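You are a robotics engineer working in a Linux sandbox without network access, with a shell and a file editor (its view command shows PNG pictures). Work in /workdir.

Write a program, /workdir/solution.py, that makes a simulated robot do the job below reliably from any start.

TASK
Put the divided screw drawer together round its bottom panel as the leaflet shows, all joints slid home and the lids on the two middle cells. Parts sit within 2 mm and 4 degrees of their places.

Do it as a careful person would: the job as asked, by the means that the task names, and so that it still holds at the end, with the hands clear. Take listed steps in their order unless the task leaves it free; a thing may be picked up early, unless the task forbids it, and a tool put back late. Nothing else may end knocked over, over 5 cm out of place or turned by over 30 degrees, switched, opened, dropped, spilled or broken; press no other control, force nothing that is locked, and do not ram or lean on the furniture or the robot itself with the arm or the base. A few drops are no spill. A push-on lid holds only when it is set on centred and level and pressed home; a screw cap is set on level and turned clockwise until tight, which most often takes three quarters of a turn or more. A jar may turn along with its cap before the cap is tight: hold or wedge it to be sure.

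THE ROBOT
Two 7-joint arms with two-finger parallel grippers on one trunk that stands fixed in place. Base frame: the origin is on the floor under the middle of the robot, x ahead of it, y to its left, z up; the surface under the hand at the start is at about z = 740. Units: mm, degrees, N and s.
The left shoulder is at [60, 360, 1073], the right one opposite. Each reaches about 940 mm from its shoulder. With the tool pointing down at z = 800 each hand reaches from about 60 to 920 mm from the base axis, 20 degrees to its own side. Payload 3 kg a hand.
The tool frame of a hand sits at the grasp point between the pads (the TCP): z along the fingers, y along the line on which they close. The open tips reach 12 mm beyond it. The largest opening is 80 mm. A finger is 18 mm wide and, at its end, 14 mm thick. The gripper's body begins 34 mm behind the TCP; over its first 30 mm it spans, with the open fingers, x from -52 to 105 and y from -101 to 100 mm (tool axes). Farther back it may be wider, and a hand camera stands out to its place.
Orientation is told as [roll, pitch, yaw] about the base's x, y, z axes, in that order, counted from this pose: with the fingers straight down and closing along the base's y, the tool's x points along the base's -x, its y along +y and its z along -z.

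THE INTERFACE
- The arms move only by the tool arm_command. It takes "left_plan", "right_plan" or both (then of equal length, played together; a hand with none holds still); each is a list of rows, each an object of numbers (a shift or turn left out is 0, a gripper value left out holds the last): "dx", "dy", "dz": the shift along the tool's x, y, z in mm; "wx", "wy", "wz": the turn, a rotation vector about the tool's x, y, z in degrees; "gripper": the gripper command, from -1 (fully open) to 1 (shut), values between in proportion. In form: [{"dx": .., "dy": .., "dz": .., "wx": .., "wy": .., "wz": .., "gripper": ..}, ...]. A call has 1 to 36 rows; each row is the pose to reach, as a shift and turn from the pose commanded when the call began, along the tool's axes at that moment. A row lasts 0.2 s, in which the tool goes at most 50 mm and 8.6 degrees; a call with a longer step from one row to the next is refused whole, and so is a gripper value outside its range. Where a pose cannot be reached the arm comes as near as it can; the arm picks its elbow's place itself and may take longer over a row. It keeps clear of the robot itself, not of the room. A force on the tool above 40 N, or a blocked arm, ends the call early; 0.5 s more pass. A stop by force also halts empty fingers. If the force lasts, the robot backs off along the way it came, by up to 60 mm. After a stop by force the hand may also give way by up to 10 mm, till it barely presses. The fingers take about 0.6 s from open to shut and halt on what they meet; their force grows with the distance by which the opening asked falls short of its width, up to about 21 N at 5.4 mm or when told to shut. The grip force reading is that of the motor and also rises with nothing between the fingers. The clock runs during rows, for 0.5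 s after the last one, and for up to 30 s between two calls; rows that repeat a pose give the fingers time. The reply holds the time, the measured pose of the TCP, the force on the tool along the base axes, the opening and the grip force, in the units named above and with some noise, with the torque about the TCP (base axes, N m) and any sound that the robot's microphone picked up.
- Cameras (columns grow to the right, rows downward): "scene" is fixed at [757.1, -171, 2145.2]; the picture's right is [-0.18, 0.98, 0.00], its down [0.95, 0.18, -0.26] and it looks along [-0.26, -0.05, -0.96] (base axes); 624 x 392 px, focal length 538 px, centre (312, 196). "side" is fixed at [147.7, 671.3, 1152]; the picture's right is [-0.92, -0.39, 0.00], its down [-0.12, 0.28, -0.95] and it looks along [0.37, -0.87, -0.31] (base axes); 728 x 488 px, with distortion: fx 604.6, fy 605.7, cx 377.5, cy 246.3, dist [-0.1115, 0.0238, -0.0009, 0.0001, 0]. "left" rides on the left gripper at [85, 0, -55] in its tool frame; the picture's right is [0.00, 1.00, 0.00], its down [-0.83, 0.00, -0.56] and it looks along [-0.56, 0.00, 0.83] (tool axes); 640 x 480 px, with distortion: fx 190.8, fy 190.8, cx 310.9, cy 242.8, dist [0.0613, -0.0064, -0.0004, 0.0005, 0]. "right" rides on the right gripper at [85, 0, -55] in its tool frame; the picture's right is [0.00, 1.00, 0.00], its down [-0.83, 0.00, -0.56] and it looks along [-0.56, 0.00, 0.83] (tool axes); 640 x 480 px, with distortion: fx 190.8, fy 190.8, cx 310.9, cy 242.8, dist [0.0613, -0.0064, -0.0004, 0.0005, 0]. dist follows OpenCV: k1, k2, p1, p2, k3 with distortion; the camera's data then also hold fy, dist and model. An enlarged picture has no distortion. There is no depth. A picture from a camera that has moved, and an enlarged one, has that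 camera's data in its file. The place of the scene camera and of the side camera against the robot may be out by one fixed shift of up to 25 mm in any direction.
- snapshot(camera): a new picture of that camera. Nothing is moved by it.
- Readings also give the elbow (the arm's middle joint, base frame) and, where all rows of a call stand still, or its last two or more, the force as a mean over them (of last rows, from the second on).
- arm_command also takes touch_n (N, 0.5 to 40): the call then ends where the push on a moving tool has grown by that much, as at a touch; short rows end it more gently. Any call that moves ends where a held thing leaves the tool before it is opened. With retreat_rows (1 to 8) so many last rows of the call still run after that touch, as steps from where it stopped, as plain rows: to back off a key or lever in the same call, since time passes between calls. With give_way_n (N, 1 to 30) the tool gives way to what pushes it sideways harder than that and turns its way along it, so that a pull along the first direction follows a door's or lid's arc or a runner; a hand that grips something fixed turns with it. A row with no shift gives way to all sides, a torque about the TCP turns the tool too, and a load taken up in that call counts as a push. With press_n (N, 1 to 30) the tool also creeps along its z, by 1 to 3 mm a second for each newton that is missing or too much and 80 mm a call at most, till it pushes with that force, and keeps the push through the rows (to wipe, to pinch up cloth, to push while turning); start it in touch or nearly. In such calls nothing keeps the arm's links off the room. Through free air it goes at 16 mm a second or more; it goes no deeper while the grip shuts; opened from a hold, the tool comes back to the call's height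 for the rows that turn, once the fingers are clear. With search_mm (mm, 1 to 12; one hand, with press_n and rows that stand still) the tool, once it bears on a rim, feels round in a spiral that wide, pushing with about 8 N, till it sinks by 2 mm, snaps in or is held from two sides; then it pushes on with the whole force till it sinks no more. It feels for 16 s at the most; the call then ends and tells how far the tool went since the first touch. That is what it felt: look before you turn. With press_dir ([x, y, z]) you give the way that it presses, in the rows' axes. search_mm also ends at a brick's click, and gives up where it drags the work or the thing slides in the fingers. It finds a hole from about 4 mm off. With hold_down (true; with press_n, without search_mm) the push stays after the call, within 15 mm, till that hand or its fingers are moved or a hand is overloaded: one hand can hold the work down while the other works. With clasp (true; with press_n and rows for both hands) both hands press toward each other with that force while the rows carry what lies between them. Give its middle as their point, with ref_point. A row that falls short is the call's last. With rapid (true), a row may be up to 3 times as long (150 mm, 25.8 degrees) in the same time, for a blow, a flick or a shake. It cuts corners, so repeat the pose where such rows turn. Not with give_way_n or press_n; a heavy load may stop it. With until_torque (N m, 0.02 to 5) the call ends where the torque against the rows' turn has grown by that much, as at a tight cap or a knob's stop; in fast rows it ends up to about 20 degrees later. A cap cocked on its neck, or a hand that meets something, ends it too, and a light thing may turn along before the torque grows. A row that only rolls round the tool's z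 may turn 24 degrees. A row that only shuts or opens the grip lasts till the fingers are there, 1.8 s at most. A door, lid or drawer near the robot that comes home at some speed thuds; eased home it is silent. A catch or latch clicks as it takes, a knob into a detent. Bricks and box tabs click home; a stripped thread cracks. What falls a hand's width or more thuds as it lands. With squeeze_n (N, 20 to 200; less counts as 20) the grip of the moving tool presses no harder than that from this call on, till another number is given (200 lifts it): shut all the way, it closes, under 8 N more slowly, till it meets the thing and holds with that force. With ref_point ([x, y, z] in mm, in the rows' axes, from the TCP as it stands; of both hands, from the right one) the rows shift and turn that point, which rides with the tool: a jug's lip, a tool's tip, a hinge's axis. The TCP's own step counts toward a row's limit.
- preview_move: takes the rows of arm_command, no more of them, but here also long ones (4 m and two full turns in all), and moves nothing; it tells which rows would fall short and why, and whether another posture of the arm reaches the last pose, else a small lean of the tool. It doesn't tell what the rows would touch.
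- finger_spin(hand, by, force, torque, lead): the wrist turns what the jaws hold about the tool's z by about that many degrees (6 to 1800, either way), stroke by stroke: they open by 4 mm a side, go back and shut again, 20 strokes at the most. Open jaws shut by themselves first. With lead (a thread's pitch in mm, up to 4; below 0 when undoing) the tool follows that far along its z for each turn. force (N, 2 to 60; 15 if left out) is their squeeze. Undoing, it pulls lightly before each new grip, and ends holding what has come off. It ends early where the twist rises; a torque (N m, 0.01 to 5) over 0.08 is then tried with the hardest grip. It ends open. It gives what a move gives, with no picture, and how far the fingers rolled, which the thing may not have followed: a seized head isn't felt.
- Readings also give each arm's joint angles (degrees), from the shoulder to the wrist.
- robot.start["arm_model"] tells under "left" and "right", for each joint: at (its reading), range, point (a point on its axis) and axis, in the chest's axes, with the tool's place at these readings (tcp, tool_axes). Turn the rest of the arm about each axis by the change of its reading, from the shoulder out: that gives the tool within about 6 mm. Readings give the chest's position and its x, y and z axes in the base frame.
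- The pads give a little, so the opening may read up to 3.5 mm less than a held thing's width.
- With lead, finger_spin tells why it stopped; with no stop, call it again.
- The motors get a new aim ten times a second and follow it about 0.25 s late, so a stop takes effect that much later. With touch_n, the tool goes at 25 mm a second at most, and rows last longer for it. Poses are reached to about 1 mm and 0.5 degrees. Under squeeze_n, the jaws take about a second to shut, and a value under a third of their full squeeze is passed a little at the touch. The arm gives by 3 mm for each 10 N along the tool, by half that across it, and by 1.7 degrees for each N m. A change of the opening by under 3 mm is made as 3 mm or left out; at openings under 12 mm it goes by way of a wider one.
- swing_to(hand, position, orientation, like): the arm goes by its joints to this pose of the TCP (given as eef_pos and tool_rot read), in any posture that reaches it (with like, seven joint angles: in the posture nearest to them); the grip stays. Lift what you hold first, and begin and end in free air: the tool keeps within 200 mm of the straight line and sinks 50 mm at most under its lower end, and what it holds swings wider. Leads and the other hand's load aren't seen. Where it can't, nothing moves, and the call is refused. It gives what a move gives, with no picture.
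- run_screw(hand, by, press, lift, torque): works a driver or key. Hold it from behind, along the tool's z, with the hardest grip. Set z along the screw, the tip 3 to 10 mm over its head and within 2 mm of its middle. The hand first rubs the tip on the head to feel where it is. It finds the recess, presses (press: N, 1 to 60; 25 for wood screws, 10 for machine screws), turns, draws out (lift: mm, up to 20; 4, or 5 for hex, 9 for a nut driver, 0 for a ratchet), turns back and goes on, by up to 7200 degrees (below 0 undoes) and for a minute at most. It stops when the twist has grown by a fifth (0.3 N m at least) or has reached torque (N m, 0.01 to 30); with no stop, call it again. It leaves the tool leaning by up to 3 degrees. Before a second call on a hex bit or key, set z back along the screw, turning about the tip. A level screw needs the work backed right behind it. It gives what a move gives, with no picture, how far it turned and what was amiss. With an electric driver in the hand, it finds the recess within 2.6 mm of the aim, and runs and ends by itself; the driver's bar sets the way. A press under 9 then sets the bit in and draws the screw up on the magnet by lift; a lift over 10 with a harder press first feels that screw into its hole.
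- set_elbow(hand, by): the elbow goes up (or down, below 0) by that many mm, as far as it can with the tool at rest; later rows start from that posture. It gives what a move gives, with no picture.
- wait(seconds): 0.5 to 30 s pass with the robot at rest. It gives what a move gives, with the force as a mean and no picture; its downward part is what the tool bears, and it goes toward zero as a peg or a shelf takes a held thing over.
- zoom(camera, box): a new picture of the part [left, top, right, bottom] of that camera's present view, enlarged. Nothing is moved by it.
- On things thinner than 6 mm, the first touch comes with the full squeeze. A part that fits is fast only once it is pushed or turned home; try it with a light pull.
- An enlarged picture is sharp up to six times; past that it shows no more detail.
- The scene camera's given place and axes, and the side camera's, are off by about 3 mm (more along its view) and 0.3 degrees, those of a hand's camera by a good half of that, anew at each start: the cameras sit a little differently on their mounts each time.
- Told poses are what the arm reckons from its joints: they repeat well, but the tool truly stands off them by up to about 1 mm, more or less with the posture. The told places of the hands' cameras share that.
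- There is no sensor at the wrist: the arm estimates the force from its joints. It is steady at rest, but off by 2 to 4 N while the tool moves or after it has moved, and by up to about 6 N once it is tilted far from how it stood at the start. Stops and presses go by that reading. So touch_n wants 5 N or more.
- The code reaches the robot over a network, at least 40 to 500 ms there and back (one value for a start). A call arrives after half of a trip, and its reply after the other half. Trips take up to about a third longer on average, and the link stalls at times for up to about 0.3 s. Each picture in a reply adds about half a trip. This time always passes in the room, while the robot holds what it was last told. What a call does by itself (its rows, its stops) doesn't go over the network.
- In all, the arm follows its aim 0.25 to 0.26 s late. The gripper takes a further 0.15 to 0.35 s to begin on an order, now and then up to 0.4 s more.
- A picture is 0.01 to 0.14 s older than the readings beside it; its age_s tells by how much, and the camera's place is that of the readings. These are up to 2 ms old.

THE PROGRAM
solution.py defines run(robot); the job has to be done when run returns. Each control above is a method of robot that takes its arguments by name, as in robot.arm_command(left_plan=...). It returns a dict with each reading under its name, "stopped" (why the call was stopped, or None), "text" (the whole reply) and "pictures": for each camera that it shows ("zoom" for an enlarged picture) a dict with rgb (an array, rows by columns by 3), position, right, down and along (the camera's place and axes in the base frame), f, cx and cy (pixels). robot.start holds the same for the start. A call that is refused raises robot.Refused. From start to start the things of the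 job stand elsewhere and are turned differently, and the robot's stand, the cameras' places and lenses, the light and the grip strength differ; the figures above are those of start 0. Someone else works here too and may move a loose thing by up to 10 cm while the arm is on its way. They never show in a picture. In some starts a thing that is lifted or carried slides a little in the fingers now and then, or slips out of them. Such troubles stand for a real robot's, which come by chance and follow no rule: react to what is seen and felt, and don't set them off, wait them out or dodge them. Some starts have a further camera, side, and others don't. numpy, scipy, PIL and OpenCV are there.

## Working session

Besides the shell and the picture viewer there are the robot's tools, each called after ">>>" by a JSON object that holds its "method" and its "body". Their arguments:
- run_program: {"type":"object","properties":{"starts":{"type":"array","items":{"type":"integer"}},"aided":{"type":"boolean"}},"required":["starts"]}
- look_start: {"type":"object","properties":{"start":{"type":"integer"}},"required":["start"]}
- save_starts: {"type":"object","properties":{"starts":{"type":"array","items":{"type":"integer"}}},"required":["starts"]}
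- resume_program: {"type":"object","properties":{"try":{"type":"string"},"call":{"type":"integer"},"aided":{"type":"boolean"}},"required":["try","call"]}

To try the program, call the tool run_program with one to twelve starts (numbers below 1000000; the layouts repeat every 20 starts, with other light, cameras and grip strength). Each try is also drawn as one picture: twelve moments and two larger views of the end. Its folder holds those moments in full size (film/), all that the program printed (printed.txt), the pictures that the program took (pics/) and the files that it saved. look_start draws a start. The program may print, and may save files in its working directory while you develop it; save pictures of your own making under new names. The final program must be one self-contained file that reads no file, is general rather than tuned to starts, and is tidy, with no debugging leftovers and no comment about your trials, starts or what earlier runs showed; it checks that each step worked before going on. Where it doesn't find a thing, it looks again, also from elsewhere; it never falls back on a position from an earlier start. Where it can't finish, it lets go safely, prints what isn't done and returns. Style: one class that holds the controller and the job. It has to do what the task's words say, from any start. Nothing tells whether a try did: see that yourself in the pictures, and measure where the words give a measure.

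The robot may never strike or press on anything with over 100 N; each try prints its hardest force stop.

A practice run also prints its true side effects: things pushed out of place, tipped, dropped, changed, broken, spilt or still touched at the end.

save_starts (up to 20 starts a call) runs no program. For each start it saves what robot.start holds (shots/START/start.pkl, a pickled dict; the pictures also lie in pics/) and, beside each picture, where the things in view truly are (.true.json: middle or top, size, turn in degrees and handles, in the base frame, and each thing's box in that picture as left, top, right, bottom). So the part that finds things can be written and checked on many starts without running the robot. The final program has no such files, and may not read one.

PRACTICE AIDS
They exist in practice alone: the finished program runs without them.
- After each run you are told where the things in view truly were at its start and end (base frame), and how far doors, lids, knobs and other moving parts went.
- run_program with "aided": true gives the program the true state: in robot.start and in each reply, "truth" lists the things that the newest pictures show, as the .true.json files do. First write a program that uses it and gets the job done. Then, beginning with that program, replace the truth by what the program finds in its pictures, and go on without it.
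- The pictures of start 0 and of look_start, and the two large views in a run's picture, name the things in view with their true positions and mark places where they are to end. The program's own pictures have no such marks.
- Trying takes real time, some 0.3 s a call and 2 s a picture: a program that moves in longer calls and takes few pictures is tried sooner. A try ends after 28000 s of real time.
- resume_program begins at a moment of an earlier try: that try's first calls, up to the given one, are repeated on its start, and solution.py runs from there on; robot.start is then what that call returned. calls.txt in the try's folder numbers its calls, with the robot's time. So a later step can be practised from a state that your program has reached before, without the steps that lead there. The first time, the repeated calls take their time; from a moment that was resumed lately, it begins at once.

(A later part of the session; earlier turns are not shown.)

```bash
cd /workdir; sed -n 305,592p dev/src/d_job.py
```

```text
            if step.name in self.built:
                self.built[step.name].T = joint_target(step, self.built)[0]
        open_edges = ["right side" not in self.built, "back" not in self.built]
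        sigmas = [np.multiply((1, 1, 0, 0, 0, 0.5), open_edges + [open_edges[1]] * 4)]
        sigmas += [np.multiply((0.8, 0.8, 0.3, 0, 0.15, 0.5), 1 if name in WALLS else 0.5) for name in list(self.built)[1:]]
        sigmas[-1][2:5] = 1.5, 0, 0.7
        before = [t.T for t in parts]
        supports = fit_together(views, parts, self.others(*parts), sigmas, (0, 1), (0.7, 0.7, 1, 0.15, 0.15, 0.15), 4)
        errors = {}
        for (name, t), support, T in list(zip(self.built.items(), supports, before))[1:]:
            if support < 0.75:
                starts = [T @ pose(0, 0, (a + b) / 2, 0, np.degrees((a - b) / 2 / t.shape.half[0]))
                          for a, b in product((0, 4, 9), repeat=2)]
                result = fit_from(starts, views, t.kind, self.others(t), lambda fit: fit.support - abs(fit.T - T)[2, 3] / 100,
                                  sigma=(0.8, 0.8, 1, 0, 0.5, 0.4))
                t.T, support = result.T, result.support
            if support > 0.65:
                errors[name] = end_errors(t, self.frame() @ PLACES[name])
            t.T = levelled(t.T, T[2, 3]) if name in errors else T
            self.log("   ", name, support, support, errors[name].ravel() if name in errors else "unseen")
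        return errors

    def place_for(self, part, frame=None):
        """Where the next part of this kind belongs."""
        place = next(step.place for step in self.missing() + STEPS if step.kind == part.kind)
        return (self.frame() if frame is None else frame) @ place

    def frame(self):
        """The drawer's frame: the panel's, or the middle of the walls once they hide its edges."""
        if "back" not in self.built:
            return self.built["panel"].T
        panel = self.built["panel"].T
        steps = [to_step(inv(panel) @ self.built[name].T @ inv(PLACES[name])) for name in WALLS]
        return levelled(panel @ to_pose(np.mean(steps, 0)), TABLE + 3)

    # ------------------------------------------------------------ picking up

    def choose_carry(self, parts, place):
        """The most comfortable way, if there is one, to take one of the parts to the place."""
        options = [option for part in parts
                   for option in carries(part, place, height_map(self.ground, self.others(part)))]
        options.sort(key=lambda option: option.cost)
        return next((option for option in options[:10] if self.reaches(option.hand, option.tools)), None)

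    def pick(self, carry):
        hand, part, grip = carry.hand, carry.part, carry.grip
        opening = THICKNESS[part.kind] + 16
        over = raised(part.T @ inv(grip), 125)
        if part.kind != "lid":
            over = over @ pose(part.shape.half[0] - 112 + grip[0, 3])
            over[:2, 3] = within_reach(hand, over[:2, 3], 0)
        self.travel(hand, over, opening)
        view = self.look(hand, apply(part.T, part.shape.corners[1::2] + np.sign(part.shape.corners[1::2]) * (6, 6, 0)))
        if not self.refit([view], [part], window=(5, 5, 0, 0, 0, 2.5)):
            if part.kind != "lid":
                self.lose(part)
            raise Trouble("the part is not where it was")
        self.move(hand, raised(part.T @ inv(grip), 45), shift=25.0)
        if self.move(hand, part.T @ inv(grip), shift=5.0, touch_n=12):
            raise Trouble("the fingers met something on their way down")
        self.seize(hand, part, grip, THICKNESS[part.kind], carry.turn)
        self.shift(hand, (0, 0, 24), 6.0)

    def seize(self, hand, part, grip, width, turn=0, upright=True):
        """Shuts the fingers on the part, which centres it and, if it is a board, squares it."""
        self.grip(hand, 0)
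        if abs(self.gap[hand] - width + 0.5) > 3:
            self.grip(hand, max(self.gap[hand], width) + 14)
            raise Trouble("the fingers did not close on the part")
        off = to_step(inv(self.tool[hand]) @ part.T @ inv(grip))
        off[[1] if part.kind == "lid" else [1, 3, 5]] = 0
        self.held = Record(hand=hand, part=part, grip=to_pose(off) @ grip, turn=turn, upright=upright, merit=1.0, meant=grip)
        self.racks = [without(group, [part]) for group in self.racks]
        self.strays = without(self.strays, [part])

    def back_off(self, hand):
        self.move(hand, self.aim[hand] @ pose(z=-60), shift=8.0)

    def close_look(self):
        """Measures how the part sits in the fingers; the pictures also show what lies below it. A fit that is
        worse than the last one means that the part has slid, and it is then searched for more widely."""
        held = self.held
        hand, part, tool = held.hand, held.part, self.tool[held.hand]
        if part.kind == "lid":
            spans, sigma = [((45, -36, 20), (-20, 36, 10))], (3, 1, 3, 0, 3, 3)
        else:
            spans, sigma = [((99, 0, -6), (40, 0, -6)), ((60, 0, -6), (-90, 0, -6))], (3, 0.7, 3, 0, 2, 0.4)
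        views = [self.look(hand, apply(tool, span)) for span in spans]
        options = dict(kind=part.kind, others=self.near(part), frame=tool, top_only=False)
        result = fit_from([part.T], views, sigma=sigma, **options)
        self.log("fit", result)
        if result.merit < held.merit - 0.06:
            starts = [tool @ pose(x, 0, z, 0, pitch) @ held.grip
                      for x, z, pitch in product((0, -5, 5), (1, -4, 6, 11), (0, -6, 6))]
            wider = fit_from(starts, views, sigma=np.multiply(sigma, (3, 1.5, 3, 1, 3, 1)),
                             window=(3, 1.5, 3, 0, 3, 0), **options)
            self.log("wider", wider)
            result = wider if wider.merit > result.merit + 0.03 else result
        if result.support < 0.5:
            raise Unseen("the part in the fingers is not seen")
        part.T, held.grip, held.merit = result.T, inv(tool) @ result.T, result.merit
        self.log("in hand", to_step(held.grip @ inv(held.meant)))
        return views

    # ------------------------------------------------------------ fitting

    def misfit(self, place):
        """Where the held part's two lower corners are, seen from where they should be."""
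        return end_errors(self.held.part, place)

    def height(self, place):
        """How far above its place the held part is where the fingers have it."""
        return self.tool[self.held.hand][2, 3] - apply(place @ inv(self.held.grip), (0, 0, 0))[2]

    def align(self, place, slack, along=3.0):
        """Brings the held part to the place. The arm ends each approach a little off, so it approaches anew
        until the readings are good: first in turn, then in position. Along the part the slack is wider."""
        hand, length = self.held.hand, 2 * self.held.part.shape.half[0]
        nudge = np.zeros(4)

        def goal(away):
            x, y, z, yaw = nudge + away
            return place @ pose(x, y, z, yaw) @ inv(self.held.grip)

        self.move(hand, goal(np.zeros(4)), shift=4.0)
        for attempt in range(12):
            a, b = self.misfit(place)
            if abs(b[1] - a[1]) < slack * (1 + attempt / 8):
                break
            nudge[3] -= np.degrees((b[1] - a[1]) / length) / (attempt + 3)
            self.play(hand, [goal(np.array([0, 0, 0, (-1) ** attempt * (1.2 + 0.17 * attempt)]))] * 2
                      + [goal(np.zeros(4))])
        for attempt in range(16):
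            off = self.misfit(place).mean(0)
            if np.hypot(off[0] / along, off[1]) < 0.6 * slack * (1 + attempt / 8):
                break
            nudge[:2] -= off[:2] / (attempt + 3)
            away = goal(np.zeros(4))
            away[:2, 3] += (2.3 + 0.13 * attempt) * (-1) ** np.array([attempt, attempt // 2])
            self.play(hand, [away] * 2 + [goal(np.zeros(4))])
        self.log("aligned", self.misfit(place).ravel())

    def sight(self, step, rough=False):
        """Measures the held part and the drawer below it, and gives the part's place in its joints."""
        views = self.close_look()
        if step.kind == "lid":
            views = [self.look(self.held.hand, apply(self.frame(), list(product((-85, 85), (-60, 60), (55,)))))]
        parts = list(self.built.values())
        heights = [t.T[2, 3] for t in parts]
        if not self.refit(views, parts, sigma=(2, 2, 0.5, 0, 0, 1), window=np.multiply((3, 3, 0, 0, 0, 1.5), rough)):
            raise Trouble("the drawer is not where it was")
        for name in () if rough else sorted({name for name, _, _ in step.joints}):
            self.refit(views, [self.built[name]], sigma=(0.15, 0.15, 0, 0, 0, 0.07))
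        for t, z in zip(parts, heights):
            t.T = levelled(t.T, z)
        target, strain = joint_target(step, self.built)
        self.log("target", target, "strain", strain)
        return target

    def insert(self, step):
        """Starts the held part into its joints and slides it home, trying a little aside each time that it jams."""
        hand, (first, last) = self.held.hand, ENTRY[step.kind]
        turned = pose(yaw=self.held.turn)
        self.travel(hand, raised(joint_target(step, self.built)[0] @ turned, first + 22) @ inv(self.held.grip))
        target = self.sight(step, rough=True)
        aside = 0.0
        for x, y, yaw in TRIES[step.kind]:
            self.move(hand, raised(target @ turned, first + 4) @ inv(self.held.grip), shift=10.0)
            target = self.sight(step)
            start = target @ pose(*BIAS.get(step.name, (0, 0))) @ pose(x + aside, y, 0, yaw) @ turned
            self.align(raised(start, first + 2.5), *SLACK[step.kind])
            if (step.kind in ("front", "lid") or self.enter(start, last)) and self.slide_home(step, target @ turned):
                return
            if step.kind in ("short", "long"):
                aside = 0.6 * aside - 0.45 * turned[0, 0] * np.clip(np.diff(self.misfit(start)[:, 2])[0] / 2, -1, 1)
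            self.shift(hand, (0, 0, first + 4 - self.misfit(start)[:, 2].min()), 4.0)
        raise Trouble("it does not go into its joints")

    def enter(self, place, last):
        """Lowers the part a little way into its joints, and tells whether both ends went along."""
        self.shift(self.held.hand, (0, 0, last - 6.5 - self.misfit(place)[:, 2].mean()), 1.5, touch_n=14)
        self.close_look()
        self.log("ENTRY", self.misfit(place).ravel() - (0, 0, last, 0, 0, last))
        return self.misfit(place)[:, 2].max() < last - 3.4

    def slide_home(self, step, place):
        """Lowers the started part and tells whether it stands. A wall's foot has to pass the edge of the panel."""
        hand = self.held.hand
        outward = -place[:3, 1]
        for attempt in range(4):
            if step.name in WALLS:
                self.shift(hand, (0, 0, 9 - self.misfit(place)[:, 2].min()), 5.0, touch_n=14)
                inward = self.misfit(self.built["panel"].T @ step.place)[:, 1].max()
                self.log("inward", inward)
                if inward > 0.1 - 0.7 * attempt and self.height(place) < 14:
                    self.shift(hand, outward * (1.0 if attempt else inward + 0.5), 1.0)
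            elif attempt:
                self.shift(hand, (0, 0, 3), 2.0)
            self.shift(hand, (0, 0, -5 - self.height(place)), 2.5, touch_n=10 + 2 * attempt)
            if step.name in WALLS or (step.kind != "lid" and self.height(place) > 1.8):
                self.close_look()
            self.log("DOWN", self.misfit(place).ravel(), self.height(place))
            if self.height(place) < 1.8:
                return True
            if step.kind == "lid" or np.ptp(self.misfit(place)[:, 2]) > 6:
                break
        return False

    def draw_up(self, place):
        """Slides the standing wall in the fingers to the place."""
        hand = self.held.hand
        self.shift(hand, (0, 0, 1.2 + (self.tool[hand] - self.aim[hand])[2, 3]), 2.0)
        for _ in range(3):
            off = place[:3, :2] @ self.misfit(place).mean(0)[:2]
            if np.abs(off).max() < 0.55:
                break
            self.shift(hand, -off, 1.0)
        self.shift(hand, (0, 0, -1.2), 2.0)
        self.log("DRAWN", self.misfit(place).ravel())

    def let_go(self):
        hand, self.held = self.held.hand, None
        self.grip(hand, self.gap[hand] + 11)
        self.shift(hand, (0, 0, 40), 10.0)

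    def put_down(self, spot):
        """Sets the held part on the mat. A wall easily tips inwards over its rabbet, so the inner finger stays by it
        until it has come to rest."""
        held = self.held
        hand, part = held.hand, held.part
        self.travel(hand, raised(spot, 25) @ inv(held.grip))
        if held.upright:
            with suppress(Unseen):
                self.close_look()
        self.move(hand, raised(spot, 20) @ inv(held.grip), shift=5.0, touch_n=8)
        self.shift(hand, (0, 0, -35), 3.0, touch_n=7)
        self.play(hand, [pose(*-1.1 * part.T[:3, 1]) @ self.aim[hand]] * 4, self.gap[hand] + 3.2)
        self.let_go()
        if held.upright:
            part.T = levelled(part.T, spot[2, 3])
        else:
            self.strays.append(part)

    def free_spots(self, part, place, taken):
        """Spots off what is taken, from which the part can later be carried to its place."""
        heights = height_map(taken, self.others(part), 0)
        return (spot for spot in free_spots(part, heights, self.mat) if carries(thing(part.kind, spot), place, heights))

    def set_aside(self, part, place, taken):
        for spot in self.free_spots(part, place, taken):
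            carry = self.choose_carry([part], spot)
            if carry:
                self.pick(carry)
                return self.put_down(spot @ pose(yaw=carry.turn))
        self.lose(part)
        raise Trouble(f"no hand can move the {part.kind}")

    def unload(self):
        """Sets what is in the fingers, if anything, on the mat and well away from the drawer."""
        if self.held:
            hand, part, grip = self.held.hand, self.held.part, self.held.grip
            self.rise(hand, self.CRUISE)
            for spot in self.free_spots(part, self.place_for(part), self.workplace(70)):
                if not self.held.upright:
                    lying = thing(part.kind, spot @ pose(roll=round(tilt_of(DOWN @ grip), -1) * np.sign((DOWN @ grip)[2, 1])))
                    spot = raised(lying.T, TABLE - bottom_of(lying))
                if comfortable(hand, spot @ inv(grip)) and tilt_of(spot @ inv(grip) @ DOWN) < 55:
                    return self.put_down(spot)
            raise Trouble(f"there is no room for the {part.kind}")

    # ------------------------------------------------------------ taking up a fallen part

    def rescue(self, part):
        """Gets a stray part upright into a hand, after clearing the way to it or pushing it into the open."""
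        for _ in range(6):
            loose = [t for t in self.others(*self.built.values(), *self.strays)
                     if t.kind in THICKNESS and carries(t, t.T, height_map(self.ground, self.others(t)))]
            fixed = self.others(part, *loose)
            options = with_hands(rescues(part, fixed, loose, self.misses), self.ground)
            awkward = not options or options[0].cost > 250
            for o in options:
                hand, grips = (o.hand, [o.grip]) if o.grip.upright else (OTHER[o.hand], any_grips(part.kind))
                o.cost += detour(hand, part.kind, grips, self.place_for(part))
            if awkward:
                options += with_hands(shoves(part, fixed, loose, self.mat), self.ground)
            options.sort(key=lambda o: o.cost)
            option = next((o for o in options[:20] if self.reaches(o.hand, o.tools)), None)
            if not option:
```

```bash
cd /workdir; cat dev/src/c_plan.py
```

```text
# ---------------------------------------------------------------- the leaflet

def leaflet():
    """The steps in their order. A step's place is given in the panel's frame; each of its joints is a point and a
    direction in which the part has to agree with one that is already there."""
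    X, Y = (1, 0), (0, 1)
    steps = []

    def add(name, kind, x, y, z, yaw, joints):
        steps.append(Record(name=name, kind=kind, place=pose(x, y, z - 3, yaw), joints=joints))

    def both(*ends):
        return [(owner, point, way) for owner, point in ends for way in (X, Y)]

    add("front", "front", 0, -84.5, 36, 0, both(("panel", (-107, -81)), ("panel", (107, -81))))
    for name, s in (("left side", -1), ("right side", 1)):
        add(name, "side", 109 * s, 0, 36, 90 * s, both(("front", (109 * s, -80))) + [("front", (109 * s, 80), X)])
    add("back", "back", 0, 84.5, 36, 180, both(("left side", (-109, 80)), ("right side", (109, 80))))
    for i in (-1, 0, 1):
        add(f"short divider {i + 2}", "short", 53 * i, 0, 29, 90,
            both(("front", (53 * i, -78)), ("back", (53 * i, 78))))
    for i, y in enumerate((-26.5, 26.5)):
        add(f"long divider {i + 1}", "long", 0, y, 29, 0, both(("left side", (-105, y)), ("right side", (105, y))))
    for i, x in enumerate((-26.5, 26.5)):
        add(f"lid {i + 1}", "lid", x, 0, 57.5, 0,
            [(f"short divider {i + 1 + k}", (x, y), X) for k in (0, 1) for y in (-20, 20)]
            + [(f"long divider {1 + k}", (x + dx, 0), Y) for k in (0, 1) for dx in (-20, 20)])
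    return steps


STEPS = leaflet()
PLACES = {"panel": np.eye(4), **{step.name: step.place for step in STEPS}}
THICKNESS = {"front": 16, "back": 16, "side": 12, "short": 6, "long": 6, "lid": 13}
SYMMETRY = {"short": 180, "long": 180, "panel": 180, "lid": 90}

# Where the fingers take a part, in its own frame: along it and above its middle.
GRIPS = {"front": (0, 26), "back": (0, 26), "side": (10, 26), "short": (10, 17), "long": (34, 17), "lid": (0, 12)}

# How far above its place a part is when its joints first meet, and when the last of them has begun.
ENTRY = {"front": (7, 7), "back": (72, 69), "side": (72, 63), "short": (66, 66), "long": (66, 66), "lid": (7, 7)}
WALLS = "front", "left side", "right side", "back"

# A little to the safe side of edges that have no lead-in, along and through the part.
BIAS = {"front": (0, -0.6), "back": (0, -0.3), "left side": (-0.3, 0), "right side": (0.3, 0)}

# Where to try next when a part does not go in: along it, through it and turned.
ACROSS = [(0, y, yaw) for y, yaw in ((0, 0), (0, 0), (0.45, 0), (-0.45, 0), (0, 0.3), (0, -0.3), (0.8, 0), (-0.8, 0))]
TRIES = {"front": [(0, 0, 0)], "side": ACROSS, "short": ACROSS, "long": ACROSS,
         "back": [(x, y, 0) for y in (0, -0.5) for x in (0, 0.45, -0.45, 0)],
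         "lid": [(0, 0, 0)] * 2 + [(r * np.cos(a), r * np.sin(a), 0) for r in (0.6, 1.1) for a in np.arange(6) * 2.1 + r]}

# How closely a part is lined up: through it, and how many times that along it.
SLACK = {"front": (0.3, 1.2), "back": (0.3, 1.2), "side": (0.3, 1.2), "short": (0.2, 2), "long": (0.2, 1.6), "lid": (0.3, 1)}


def joint_target(step, built):
    """The pose that best meets the step's joints as the built parts really stand."""
    frames = {name: levelled(built[name].T @ inv(PLACES[name]), TABLE + 3) for name, _, _ in step.joints}
    frame = frames[step.joints[0][0]]
    rows, gaps = [], []
    for name, (x, y), (u, v) in step.joints:
        there = apply(inv(frame) @ frames[name], (x, y, 0))
        rows.append((u, v, np.radians(x * v - y * u)))
        gaps.append((there[0] - x) * u + (there[1] - y) * v)
    shift = np.linalg.lstsq(np.array(rows, float), np.array(gaps), rcond=None)[0]
    return frame @ pose(shift[0], shift[1], 0, shift[2]) @ step.place, np.abs(np.array(rows) @ shift - gaps).max()


def end_errors(part, place):
    """Where the two ends of the part's underside are, seen from where they should be."""
    x, _, z = part.shape.half
    ends = np.array([(-x, 0, -z), (x, 0, -z)])
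    return apply(inv(place) @ part.T, ends) - ends


def gaping(errors):
    """By how much the front and the back stand farther apart than they should."""
    return -(errors["front"][:, 1] + errors["back"][::-1, 1]).min()


# ---------------------------------------------------------------- reach

REACH = 310.0, 785.0
WRIST_MIDDLE = {"left": -45.0, "right": 45.0}
WRIST_RANGE = 164.0
PARK = {"left": pose(400, 560, 1060) @ DOWN, "right": pose(400, -600, 1060) @ DOWN}
PARKED_JOINTS = [-32, -30, 0, 145, 0, 60, -30]

# Where the hands look from: first the whole mat, then the same from other sides.
SURVEYS = ([("left", 420, 240, 1080, 0), ("left", 560, 20, 1080, 0),
            ("right", 560, -260, 1080, 0), ("right", 420, -520, 1080, 0)],
           [("right", 620, -520, 1040, 70), ("right", 400, -200, 1000, 0),
            ("left", 400, 0, 1000, 0), ("left", 620, 240, 1040, -70)])


def heading(tool):
    """The tool's turn about the vertical, and the lean that remains."""
    x, y, z, w = Rotation.from_matrix((tool @ DOWN)[:3, :3]).as_quat()
    yaw = np.degrees(2 * np.arctan2(z, w))
    return yaw, to_step(pose(yaw=-yaw) @ tool @ DOWN)[3:]


def bearing(hand, tool):
    x, y = tool[:2, 3] - SHOULDER[hand]
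    return np.degrees(np.arctan2(y, x))


def wrist_turn(hand, tool):
    """How far the last joint is from the middle of its range."""
    return wrap(heading(tool)[0] - bearing(hand, tool) - WRIST_MIDDLE[hand])


def stretch(hand, tool):
    """The level distance from the shoulder to the wrist."""
    return np.linalg.norm(apply(tool, (0, 0, -200))[:2] - SHOULDER[hand])


def comfortable(hand, tool):
    return abs(wrist_turn(hand, tool)) < WRIST_RANGE - 12 and REACH[0] - 25 < stretch(hand, tool) < REACH[1]


def turns_for(hand, kind, grip, place):
    """The turns with which a hand can comfortably bring a part in that grip to its place."""
    return [turn for turn in range(0, 360, SYMMETRY.get(kind, 360)) if comfortable(hand, place @ pose(yaw=turn) @ inv(grip))]


def within_reach(hand, point, margin=20.0):
    """The point, drawn towards the shoulder or pushed from it as far as the arm needs."""
    out = np.asarray(point[:2]) - SHOULDER[hand]
    return SHOULDER[hand] + unit(out) * np.clip(np.linalg.norm(out), REACH[0] + 2 * margin, REACH[1] - margin)


def straight(hand, start, end, shift, turn):
    """Poses on the straight way between two tool poses; the wrist turns the way that its range allows."""
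    yaws = [wrist_turn(hand, T) + bearing(hand, T) + WRIST_MIDDLE[hand] for T in (start, end)]
    if abs(wrap(yaws[1] - yaws[0])) < 12:
        yaws[1] = yaws[0] + wrap(yaws[1] - yaws[0])
    a, b = (np.r_[T[:3, 3], yaw, heading(T)[1]] for T, yaw in zip((start, end), yaws))
    count = int(np.ceil(max(np.linalg.norm(b[:3] - a[:3]) / shift, np.linalg.norm(b[3:] - a[3:]) / turn, 0.5)))
    return [pose(*q[:4]) @ to_pose(np.r_[0, 0, 0, q[4:]]) @ DOWN for q in np.linspace(a, b, count + 1)[1:]]


@cache
def grips_for(kind):
    """The ways to hold a part, each with its cost: the part's pose in the tool's frame."""
    along, up = GRIPS[kind]
    if kind == "lid":
        return [(2 * lean + flip % 90, inv(pose(0, 0, up + lean / 10, flip, lean) @ DOWN))
                for flip in range(0, 360, 45) for lean in (0, 15, 28)]
    return [(3 * abs(aside), inv(pose(yaw=flip) @ pose(-along - aside, 0, up) @ DOWN))
            for flip in (0, 180) for aside in ((0, 45) if kind == "long" else (0, 25))]


def carries(part, end, heights):
    """The hands and grips that can take the part to a pose, each with a cost for its discomfort."""
    options, kind = [], part.kind
    fingers = hand_points(THICKNESS[kind] + 16)
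    for cost, grip in grips_for(kind):
        taking = part.T @ inv(grip)
        if not above(heights, apply(taking, fingers)):
            continue
        for hand, turn in product(SHOULDER, range(0, 360, SYMMETRY.get(kind, 360))):
            tools = taking, end @ pose(yaw=turn) @ inv(grip)
            spans = np.array([stretch(hand, T) for T in tools])
            strain = np.maximum(REACH[0] - spans, 0).sum() + 3 * np.maximum(spans - REACH[1], 0).sum()
            if strain < 55:
                twist = [abs(wrist_turn(hand, T)) for T in tools]
                if twist[0] < WRIST_RANGE + 6 and twist[1] < WRIST_RANGE - 6:
                    comfort = cost + 4 * strain + max(twist) + 0.2 * sum(twist) + 0.4 * spans.sum()
                    options.append(Record(cost=comfort, hand=hand, part=part, grip=grip, turn=turn, tools=tools))
    return options


# ---------------------------------------------------------------- room to build

def spread_out(sites, points):
    """The points as they lie for each site (x, y, yaw)."""
    turn = np.exp(1j * np.radians(sites[:, 2:]))
    flat = (points[:, 0] + 1j * points[:, 1]) * turn + sites[:, :1] + 1j * sites[:, 1:2]
    return np.stack([flat.real, flat.imag, np.broadcast_to(points[:, 2], flat.shape)], -1)


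def site_of(T):
    return np.array([T[0, 3], T[1, 3], yaw_of(T)])


PUSH_COST = 100.0
RELAY_COST = 250.0


def site_costs(sites, ground, mat, things):
    """How unfit each site is for building. It needs room round the drawer and round the hands at its walls, and
    every board's place has to lie within reach, best that of a hand that can also fetch the board."""
    outline = border((-127, -92.5), (127, 92.5), TABLE + 1)
    hands = [apply(raised(PLACES[name], TABLE + 3) @ pose(0, 0, 26, flip) @ DOWN, hand_points(26))
             for name in WALLS for flip in (0, 180)]
    costs = np.where(mat[map_cells(spread_out(sites, outline))].all(1), 0.0, np.inf)
    for step in STEPS:
        spans = np.linalg.norm(spread_out(sites, step.place[None, :3, 3])[..., :2] - list(SHOULDER.values()), axis=2)
        excess = np.maximum(np.maximum(REACH[0] + 30 - spans, spans - REACH[1] + 30), 0)
        strain = np.where(excess < 45, excess ** 2 / 20, np.inf)
        parts = [t for t in things if t.kind == step.kind]
        for t in parts:
            remote = np.linalg.norm(t.T[:2, 3] - list(SHOULDER.values()), axis=1) > REACH[1]
            costs += (strain + RELAY_COST * remote).min(1) / len(parts)
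    for margin, penalty in ((5, np.inf), (12, 50), (20, 30)):
        heights = height_map(ground, [t for t in things if t.kind != "front"], margin)
        for points in [outline] + hands:
            live = np.nonzero(np.isfinite(costs))[0]
            costs[live[~above(heights, spread_out(sites[live], points))]] += penalty / (1 if points is outline else 8)
    return costs


def line_of_force(depth, width, bend):
    """How far aside from its middle the panel has to be pushed to turn by `bend` degrees a millimetre."""
    x, y = np.array(list(product((-depth, depth), (-width, width)))).T
    vx, vy = unit(np.c_[1 - np.radians(bend) * y, np.radians(bend) * x]).T
    return (y * vx - x * vy).mean() / vx.mean()


@cache
def ways_to_push():
    """Pushes with the open fingertips on an edge of the panel, in the panel's frame. The panel runs square to
    that edge, on a curve whose line of force passes between the fingers or through one of them."""
    ways = []
    for side, share in product(range(4), (0, -0.55, 0.55, -1, 1)):
        depth, width = SHAPES["panel"].half[[side % 2, 1 - side % 2]]
        bend = share * width / 300
        line = line_of_force(depth, width, bend)
        edge, half_turn = pose(yaw=90 * side), pose(yaw=10 * bend)
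        stances = [(25, pose(-54, line, 12, flip)) for flip in (-90, 90)]
        for (lean, flip), (cost, middle) in product(((0, 0), (0, 180), (16, 180), (30, 0)), (
                (0, np.clip(line, 53 - width, width - 53)), (25, line - 47), (25, line + 47))):
            stances.append((cost + lean / 2, pose(-lean / 10, middle, -lean / 60, 0, lean) @ pose(-9, 0, 12, flip)))
        for cost, stance in stances:
            tool = edge @ pose(-depth, 0, -1.9) @ stance @ DOWN
            ways.append(Record(tool=tool, approach=pose(*(-9 * edge[:3, 0])) @ tool,
                               stride=edge @ half_turn @ pose(20) @ half_turn @ inv(edge),
                               cost=PUSH_COST + 12 * abs(share) + cost))
    return ways


def try_push(sites, way, high, low):
    """For each site and each number of strides for which a push is possible: the site's number, the hand's,
    the strides, and the site that is reached. The hand has to stay above `high` and the panel above `low`."""
    rim = border((-107.5, -81), (107.5, 81), TABLE + 3, 25)
    numbers, able, rows = np.arange(len(sites)), np.ones((len(sites), 2), bool), []
    for strides in range(8):
        tool = raised(way.tool if strides else way.approach, TABLE + 3)
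        if strides:
            sites = np.c_[spread_out(sites, way.stride[None, :3, 3])[:, 0, :2], sites[:, 2] + yaw_of(way.stride)]
        out = spread_out(sites, apply(tool, [(0, 0, -200)]))[..., :2] - list(SHOULDER.values())
        span = np.linalg.norm(out, axis=2)
        twist = sites[:, 2:] + heading(tool)[0] - np.degrees(np.arctan2(out[..., 1], out[..., 0]))
        able &= (span > REACH[0]) & (span < REACH[1] + 8) & (np.abs(wrap(twist - list(WRIST_MIDDLE.values()))) < 145)
        free = able.any(1)
        free[free] = above(high, spread_out(sites[free], apply(tool, hand_points(80))), -0.7)
        if strides:
            free[free] = above(low, spread_out(sites[free], rim))
            rows.append(np.c_[numbers, np.where(able, span, np.inf).argmin(1), np.full(len(sites), strides), sites][free])
        numbers, able, sites = numbers[free], able[free], sites[free]
    return np.concatenate(rows)


def plan_pushes(start, ground, mat, things, barred=()):
    """The pushes, if any are worth it, that bring the panel to a good site; None if there is no way.
    The first push is none of the barred ways."""
    ways = ways_to_push()
    high = height_map(ground, things, 7)
    low = np.where(mat, height_map(ground, [t for t in things if bottom_of(t) < TABLE + 7], 3), np.inf)
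    sites, costs, plans, visited = site_of(start)[None], np.zeros(1), [()], np.zeros(0)
    least, best = np.inf, None
    for depth in range(6):
        totals = costs + site_costs(sites, ground, mat, things)
        if totals.min() < least:
            least, best = totals.min(), plans[totals.argmin()]
        if least < costs.min() + PUSH_COST + 20 or depth == 5:
            break
        tried = [(n, try_push(sites, way, high, low)) for n, way in enumerate(ways) if depth or n not in barred]
        rows = np.concatenate([np.c_[np.full(len(r), n), r, costs[r[:, 0].astype(int)] + ways[n].cost + 2 * r[:, 2]]
                               for n, r in tried])
        rows = rows[np.argsort(rows[:, 7])]
        cells, first = np.unique(np.rint(np.c_[rows[:, 4:6] / 14, rows[:, 6] % 180 / 7]) @ (1e6, 1e3, 1), return_index=True)
        rows, visited = rows[first[~np.isin(cells, visited)]], np.r_[visited, cells]
        if not len(rows):
            break
        plans = [plans[parent] + ((n, hand, strides),) for n, parent, hand, strides in rows[:, :4].astype(int)]
        sites, costs = rows[:, 4:7], rows[:, 7]
    if best is None:
        return None
    pushes = []
    for n, hand, strides in best:
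        panels = np.array([start @ np.linalg.matrix_power(ways[n].stride, k) for k in range(strides + 1)])
        tools = np.array([start @ ways[n].approach, *(panels[1:] @ ways[n].tool)])
        pushes.append(Record(way=n, hand=list(SHOULDER)[hand], tools=tools, panels=panels))
        start = panels[-1]
    return pushes


def drawer_at(T):
    return [thing(step.kind, T @ step.place) for step in STEPS[:4]] + [thing("panel", T)]


def sweep(pushes):
    """The heights that the panel and the low parts of the hands take up on their way."""
    heights = np.full(MAP_SHAPE, TABLE, np.float32)
    for push in pushes:
        points = np.concatenate([apply(T, SHAPES["panel"].corners) for T in push.panels]
                                + [apply(T, hand_points(80)) for T in push.tools])
        heights[footprint(points[points[:, 2] < TABLE + 32])] = TABLE + 1
    return widened(heights, 10)


def awkwardness(T, things, ground):
    """How hard it is for the hands to bring the walls to a panel at this pose."""
    return sum(min([option.cost for t in things if t.kind == step.kind for option in carries(t, T @ step.place, ground)],
                   default=5000) for step in STEPS[:4])


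def free_spots(part, heights, mat):
    """Places on the mat where the part can stand, those with room round them and near it first."""
    room = CELL * cv2.distanceTransform((mat & (heights <= TABLE)).astype(np.uint8), cv2.DIST_L2, 5)
    sites = np.array(list(product(range(240, 860, 20), range(-800, 500, 20), range(0, 360, 45))), float)
    sites[:, 2] += yaw_of(part.T)
    half = part.shape.half
    clear = room[map_cells(spread_out(sites, border(-half[:2], half[:2], 0, 15)))].min(1)
    cost = np.linalg.norm(sites[:, :2] - part.T[:2, 3], axis=1) - 4 * np.minimum(clear, 80)
    order = np.argsort(cost + np.abs(wrap(sites[:, 2] - yaw_of(part.T))))
    return [pose(x, y, TABLE + half[2], yaw) for x, y, yaw in sites[order[clear[order] > 25]][:2400:6]]


# ---------------------------------------------------------------- getting at a fallen part

CLEARANCE = 1.5
MEETING = pose(470, 0, 1000)


@cache
def any_grips(kind):
    """The usual grips, and those that only serve to get hold of a part: by its faces from either edge, or across
    its width. With an upright one the part can be stood on its foot."""
    def grip(T, width, cost, upright, usual=False):
        return Record(T=T, width=width, cost=cost + 50 * (not usual) + 120 * (not upright), upright=upright, usual=usual)

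    grips = [grip(T, THICKNESS[kind], cost / 3, True, True) for cost, T in grips_for(kind)]
    if kind == "lid":
        return grips + [grip(inv(pose(0, 0, -4, yaw, pitch) @ pose(z=-5)), 52, 0, False)
                        for yaw, pitch in product(range(0, 360, 90), range(-45, 76, 15))]
    half = SHAPES[kind].half
    for x, pitch, flip in product((0, -32, 32, -64, 64, -90, 90), (0, -22, 22, -45, 45), (0, 180)):
        moment = abs(x) * half.prod() / 1e5
        if abs(x) > half[0] - 14 or moment > 24:
            continue
        holds = [(roll, GRIPS[kind][1], THICKNESS[kind], abs(pitch) / 2) for roll in (0, 180)]
        holds += [(roll, 12 + abs(pitch) / 12 - half[1] - deeper, 2 * half[2], 2 * abs(pitch) - 3 * deeper
                   + max(64 - abs(x), 0))
                  for roll, deeper in product((-90, 90), (0, 4)) if abs(pitch) < 30]
        grips += [grip(inv(pose(roll=roll) @ pose(x, 0, up, 0, pitch) @ pose(yaw=flip) @ DOWN), width,
                       cost + 2 * moment + abs(x) / 8, roll == 0) for roll, up, width, cost in holds if x or not roll]
    return grips


def with_hands(options, ground):
    """The options for each hand that can do them clear of the leaflet, the cheapest first."""
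    return sorted((Record(**{**vars(option), "hand": hand, "cost": option.cost + abs(wrist_turn(hand, option.tools[0])) / 8
                             + abs(stretch(hand, option.tools[0]) - 520) / 12})
                   for option, hand in product(options, SHOULDER)
                   if all(comfortable(hand, T) and above(ground, apply(T, hand_points(80)), -6) for T in option.tools)),
                  key=lambda option: option.cost)


def rescues(part, fixed, loose, misses):
    """The ways to take a part as it lies, with the loose things that have to go first. The fingers may come astride
    a leaning board and right it about its foot before they shut. Grips near the missed ones cost more."""
    foot = pose(0, *part.shape.corners[apply(part.T, part.shape.corners)[:, 2].argmin(), 1:])
    options = []
    for grip, turn in product(any_grips(part.kind), (0,) if part.kind == "lid" else range(-45, 46, 15)):
        righted = part.T @ foot @ pose(roll=turn) @ inv(foot)
        aligned, tool = part.T @ inv(grip.T), righted @ inv(grip.T)
        lean = tilt_of(tool @ DOWN)
        if lean < 50 and (not turn or (grip.width < 20 and abs(tool[2, 1]) < abs(aligned[2, 1]) - 0.15)):
            again = sum(np.linalg.norm((inv(grip.T) - inv(T))[:3, 3]) < 20 for T in misses)
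            options.append(Record(grip=grip, righted=righted, tools=(pose(*(aligned - tool)[:3, 3]) @ tool, tool),
                                  opening=min(grip.width + 16 + 0.55 * abs(turn), 80),
                                  cost=grip.cost + 3 * abs(turn) + 1.5 * lean + 70 * again))
    if not options:
        return []
    tools, boxes = np.array([o.tools for o in options]), np.array([hand_boxes(o.opening) for o in options])
    rooms = np.array([np.minimum(*(separation(tools[:, k], boxes, solids) for k in (0, 1)))
                      for solids in [solids_of(fixed) + [TABLE_TOP]] + [solids_of([t]) for t in loose]])
    rooms[0] = np.minimum(rooms[0], separation(tools[:, 0], boxes[:, :-1], solids_of([part])))
    for option, room in zip(options, rooms.T):
        option.blockers = [t for t, free in zip(loose, room[1:]) if free < CLEARANCE]
        option.cost += 200 * len(option.blockers) - 12 * room[room >= CLEARANCE].min(initial=6)
    return [option for option, room in zip(options, rooms[0]) if room >= CLEARANCE]


def detour(hand, kind, grips, place):
    """The cost of having to set a part down once more, because none of these grips takes it to its place."""
    return 0 if any(grip.usual and turns_for(hand, kind, grip.T, place) for grip in grips) else 90


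def handovers(giver, kind, held, gap, place):
    """The ways for the other hand to take the part upright: both hands lean towards each other over the mat."""
    taker, options = OTHER[giver], []
    grips = [grip for grip in any_grips(kind) if grip.upright]
    takings = np.array([held @ inv(grip.T) for grip in grips])
    boxes = hand_boxes(THICKNESS[kind] + 18)
    rooms = separation(takings, boxes, [(np.eye(4), box) for box in hand_boxes(gap + 8)[:-1]])
    rooms[separation(takings, boxes[:-1], solids_of([thing(kind, held)])) < CLEARANCE] = 0
    for grip, taking, room in zip(grips, takings, rooms):
        if room < 8:
            continue
        cost = grip.cost + detour(taker, kind, [grip], place) - 3 * min(room, 35)
        x, y, z = unit((0, 0, 1) - taking[:3, 2])
        between = pose(*taking[:3, 3] / 2, np.degrees(np.arctan2(y, x)), -np.degrees(np.arcsin(z)))
        for aside, spin in product((0, -25, 25), range(0, 360, 15)):
            tool = MEETING @ pose(yaw=aside - 90 * np.sign(SHOULDER[giver][1]), roll=spin) @ inv(between)
            tools = {giver: tool, taker: tool @ taking}
            lean = max(tilt_of(T @ DOWN) for T in tools.values())
            twist = max(abs(wrist_turn(hand, T)) for hand, T in tools.items()) if lean < 100 else np.inf
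            if twist < 135:
                options.append(Record(grip=grip, tools=tools, cost=cost + lean + twist / 3 + abs(aside) / 2))
    return sorted(options, key=lambda option: option.cost)


def shoves(part, fixed, loose, mat):
    """Pushes with the fingertips that slide a part to where it is easier to take."""
    box, solids, options = part.shape.solids[0], solids_of(fixed + loose), []
    corners = apply(part.T, list(product(*box.T)))
    for turn in range(0, 360, 30 if part.kind == "lid" else 90):
        way = pose(yaw=yaw_of(part.T) + turn)
        behind = corners @ way[:3, 0]
        face = pose(*corners[behind < behind.min() + 12].mean(0)) @ way
        slides = np.array([pose(*x * way[:3, 0]) for x in range(0, 180, 20)])
        rooms = separation(slides @ part.T, box[None], solids)

        @cache
        def outlook(k):
            moved = thing(part.kind, pose(*(20 * k - 12) * way[:3, 0]) @ part.T)
            if not mat[map_cells(apply(moved.T, part.shape.corners))].all():
                return np.inf
            return min([option.cost for option in rescues(moved, fixed, loose, [])],
                       default=900 - 3 * min(rooms[k], 100) if rooms[k] > rooms[0] + 3 else np.inf)

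        for lean, spin, depth in product((0, 15, 32), range(0, 360, 90), (2, 8)):
            opening = 0 if spin % 180 else 50 if turn % 180 and part.kind != "lid" else 14
            start = face @ pose(-8, 0, lean / 12 - depth, 0, -lean) @ pose(-14 if spin % 180 else -9, 0, 12, spin) @ DOWN
            free = separation(slides @ start, hand_boxes(opening), solids + [TABLE_TOP]) > CLEARANCE
            free &= (rooms > min(rooms[0], 0) - 2) & (separation(start[None], hand_boxes(opening), [(part.T, box)]) > 0)
            options += [Record(grip=None, tools=(start, slides[k] @ start), opening=opening,
                               cost=200 + 12 * k + lean - depth + 30 * (not opening) + outlook(k))
                        for k in (2, 3, 4, 6, 8) if free[:k + 1].all()]
    return [option for option in options if np.isfinite(option.cost)]
```

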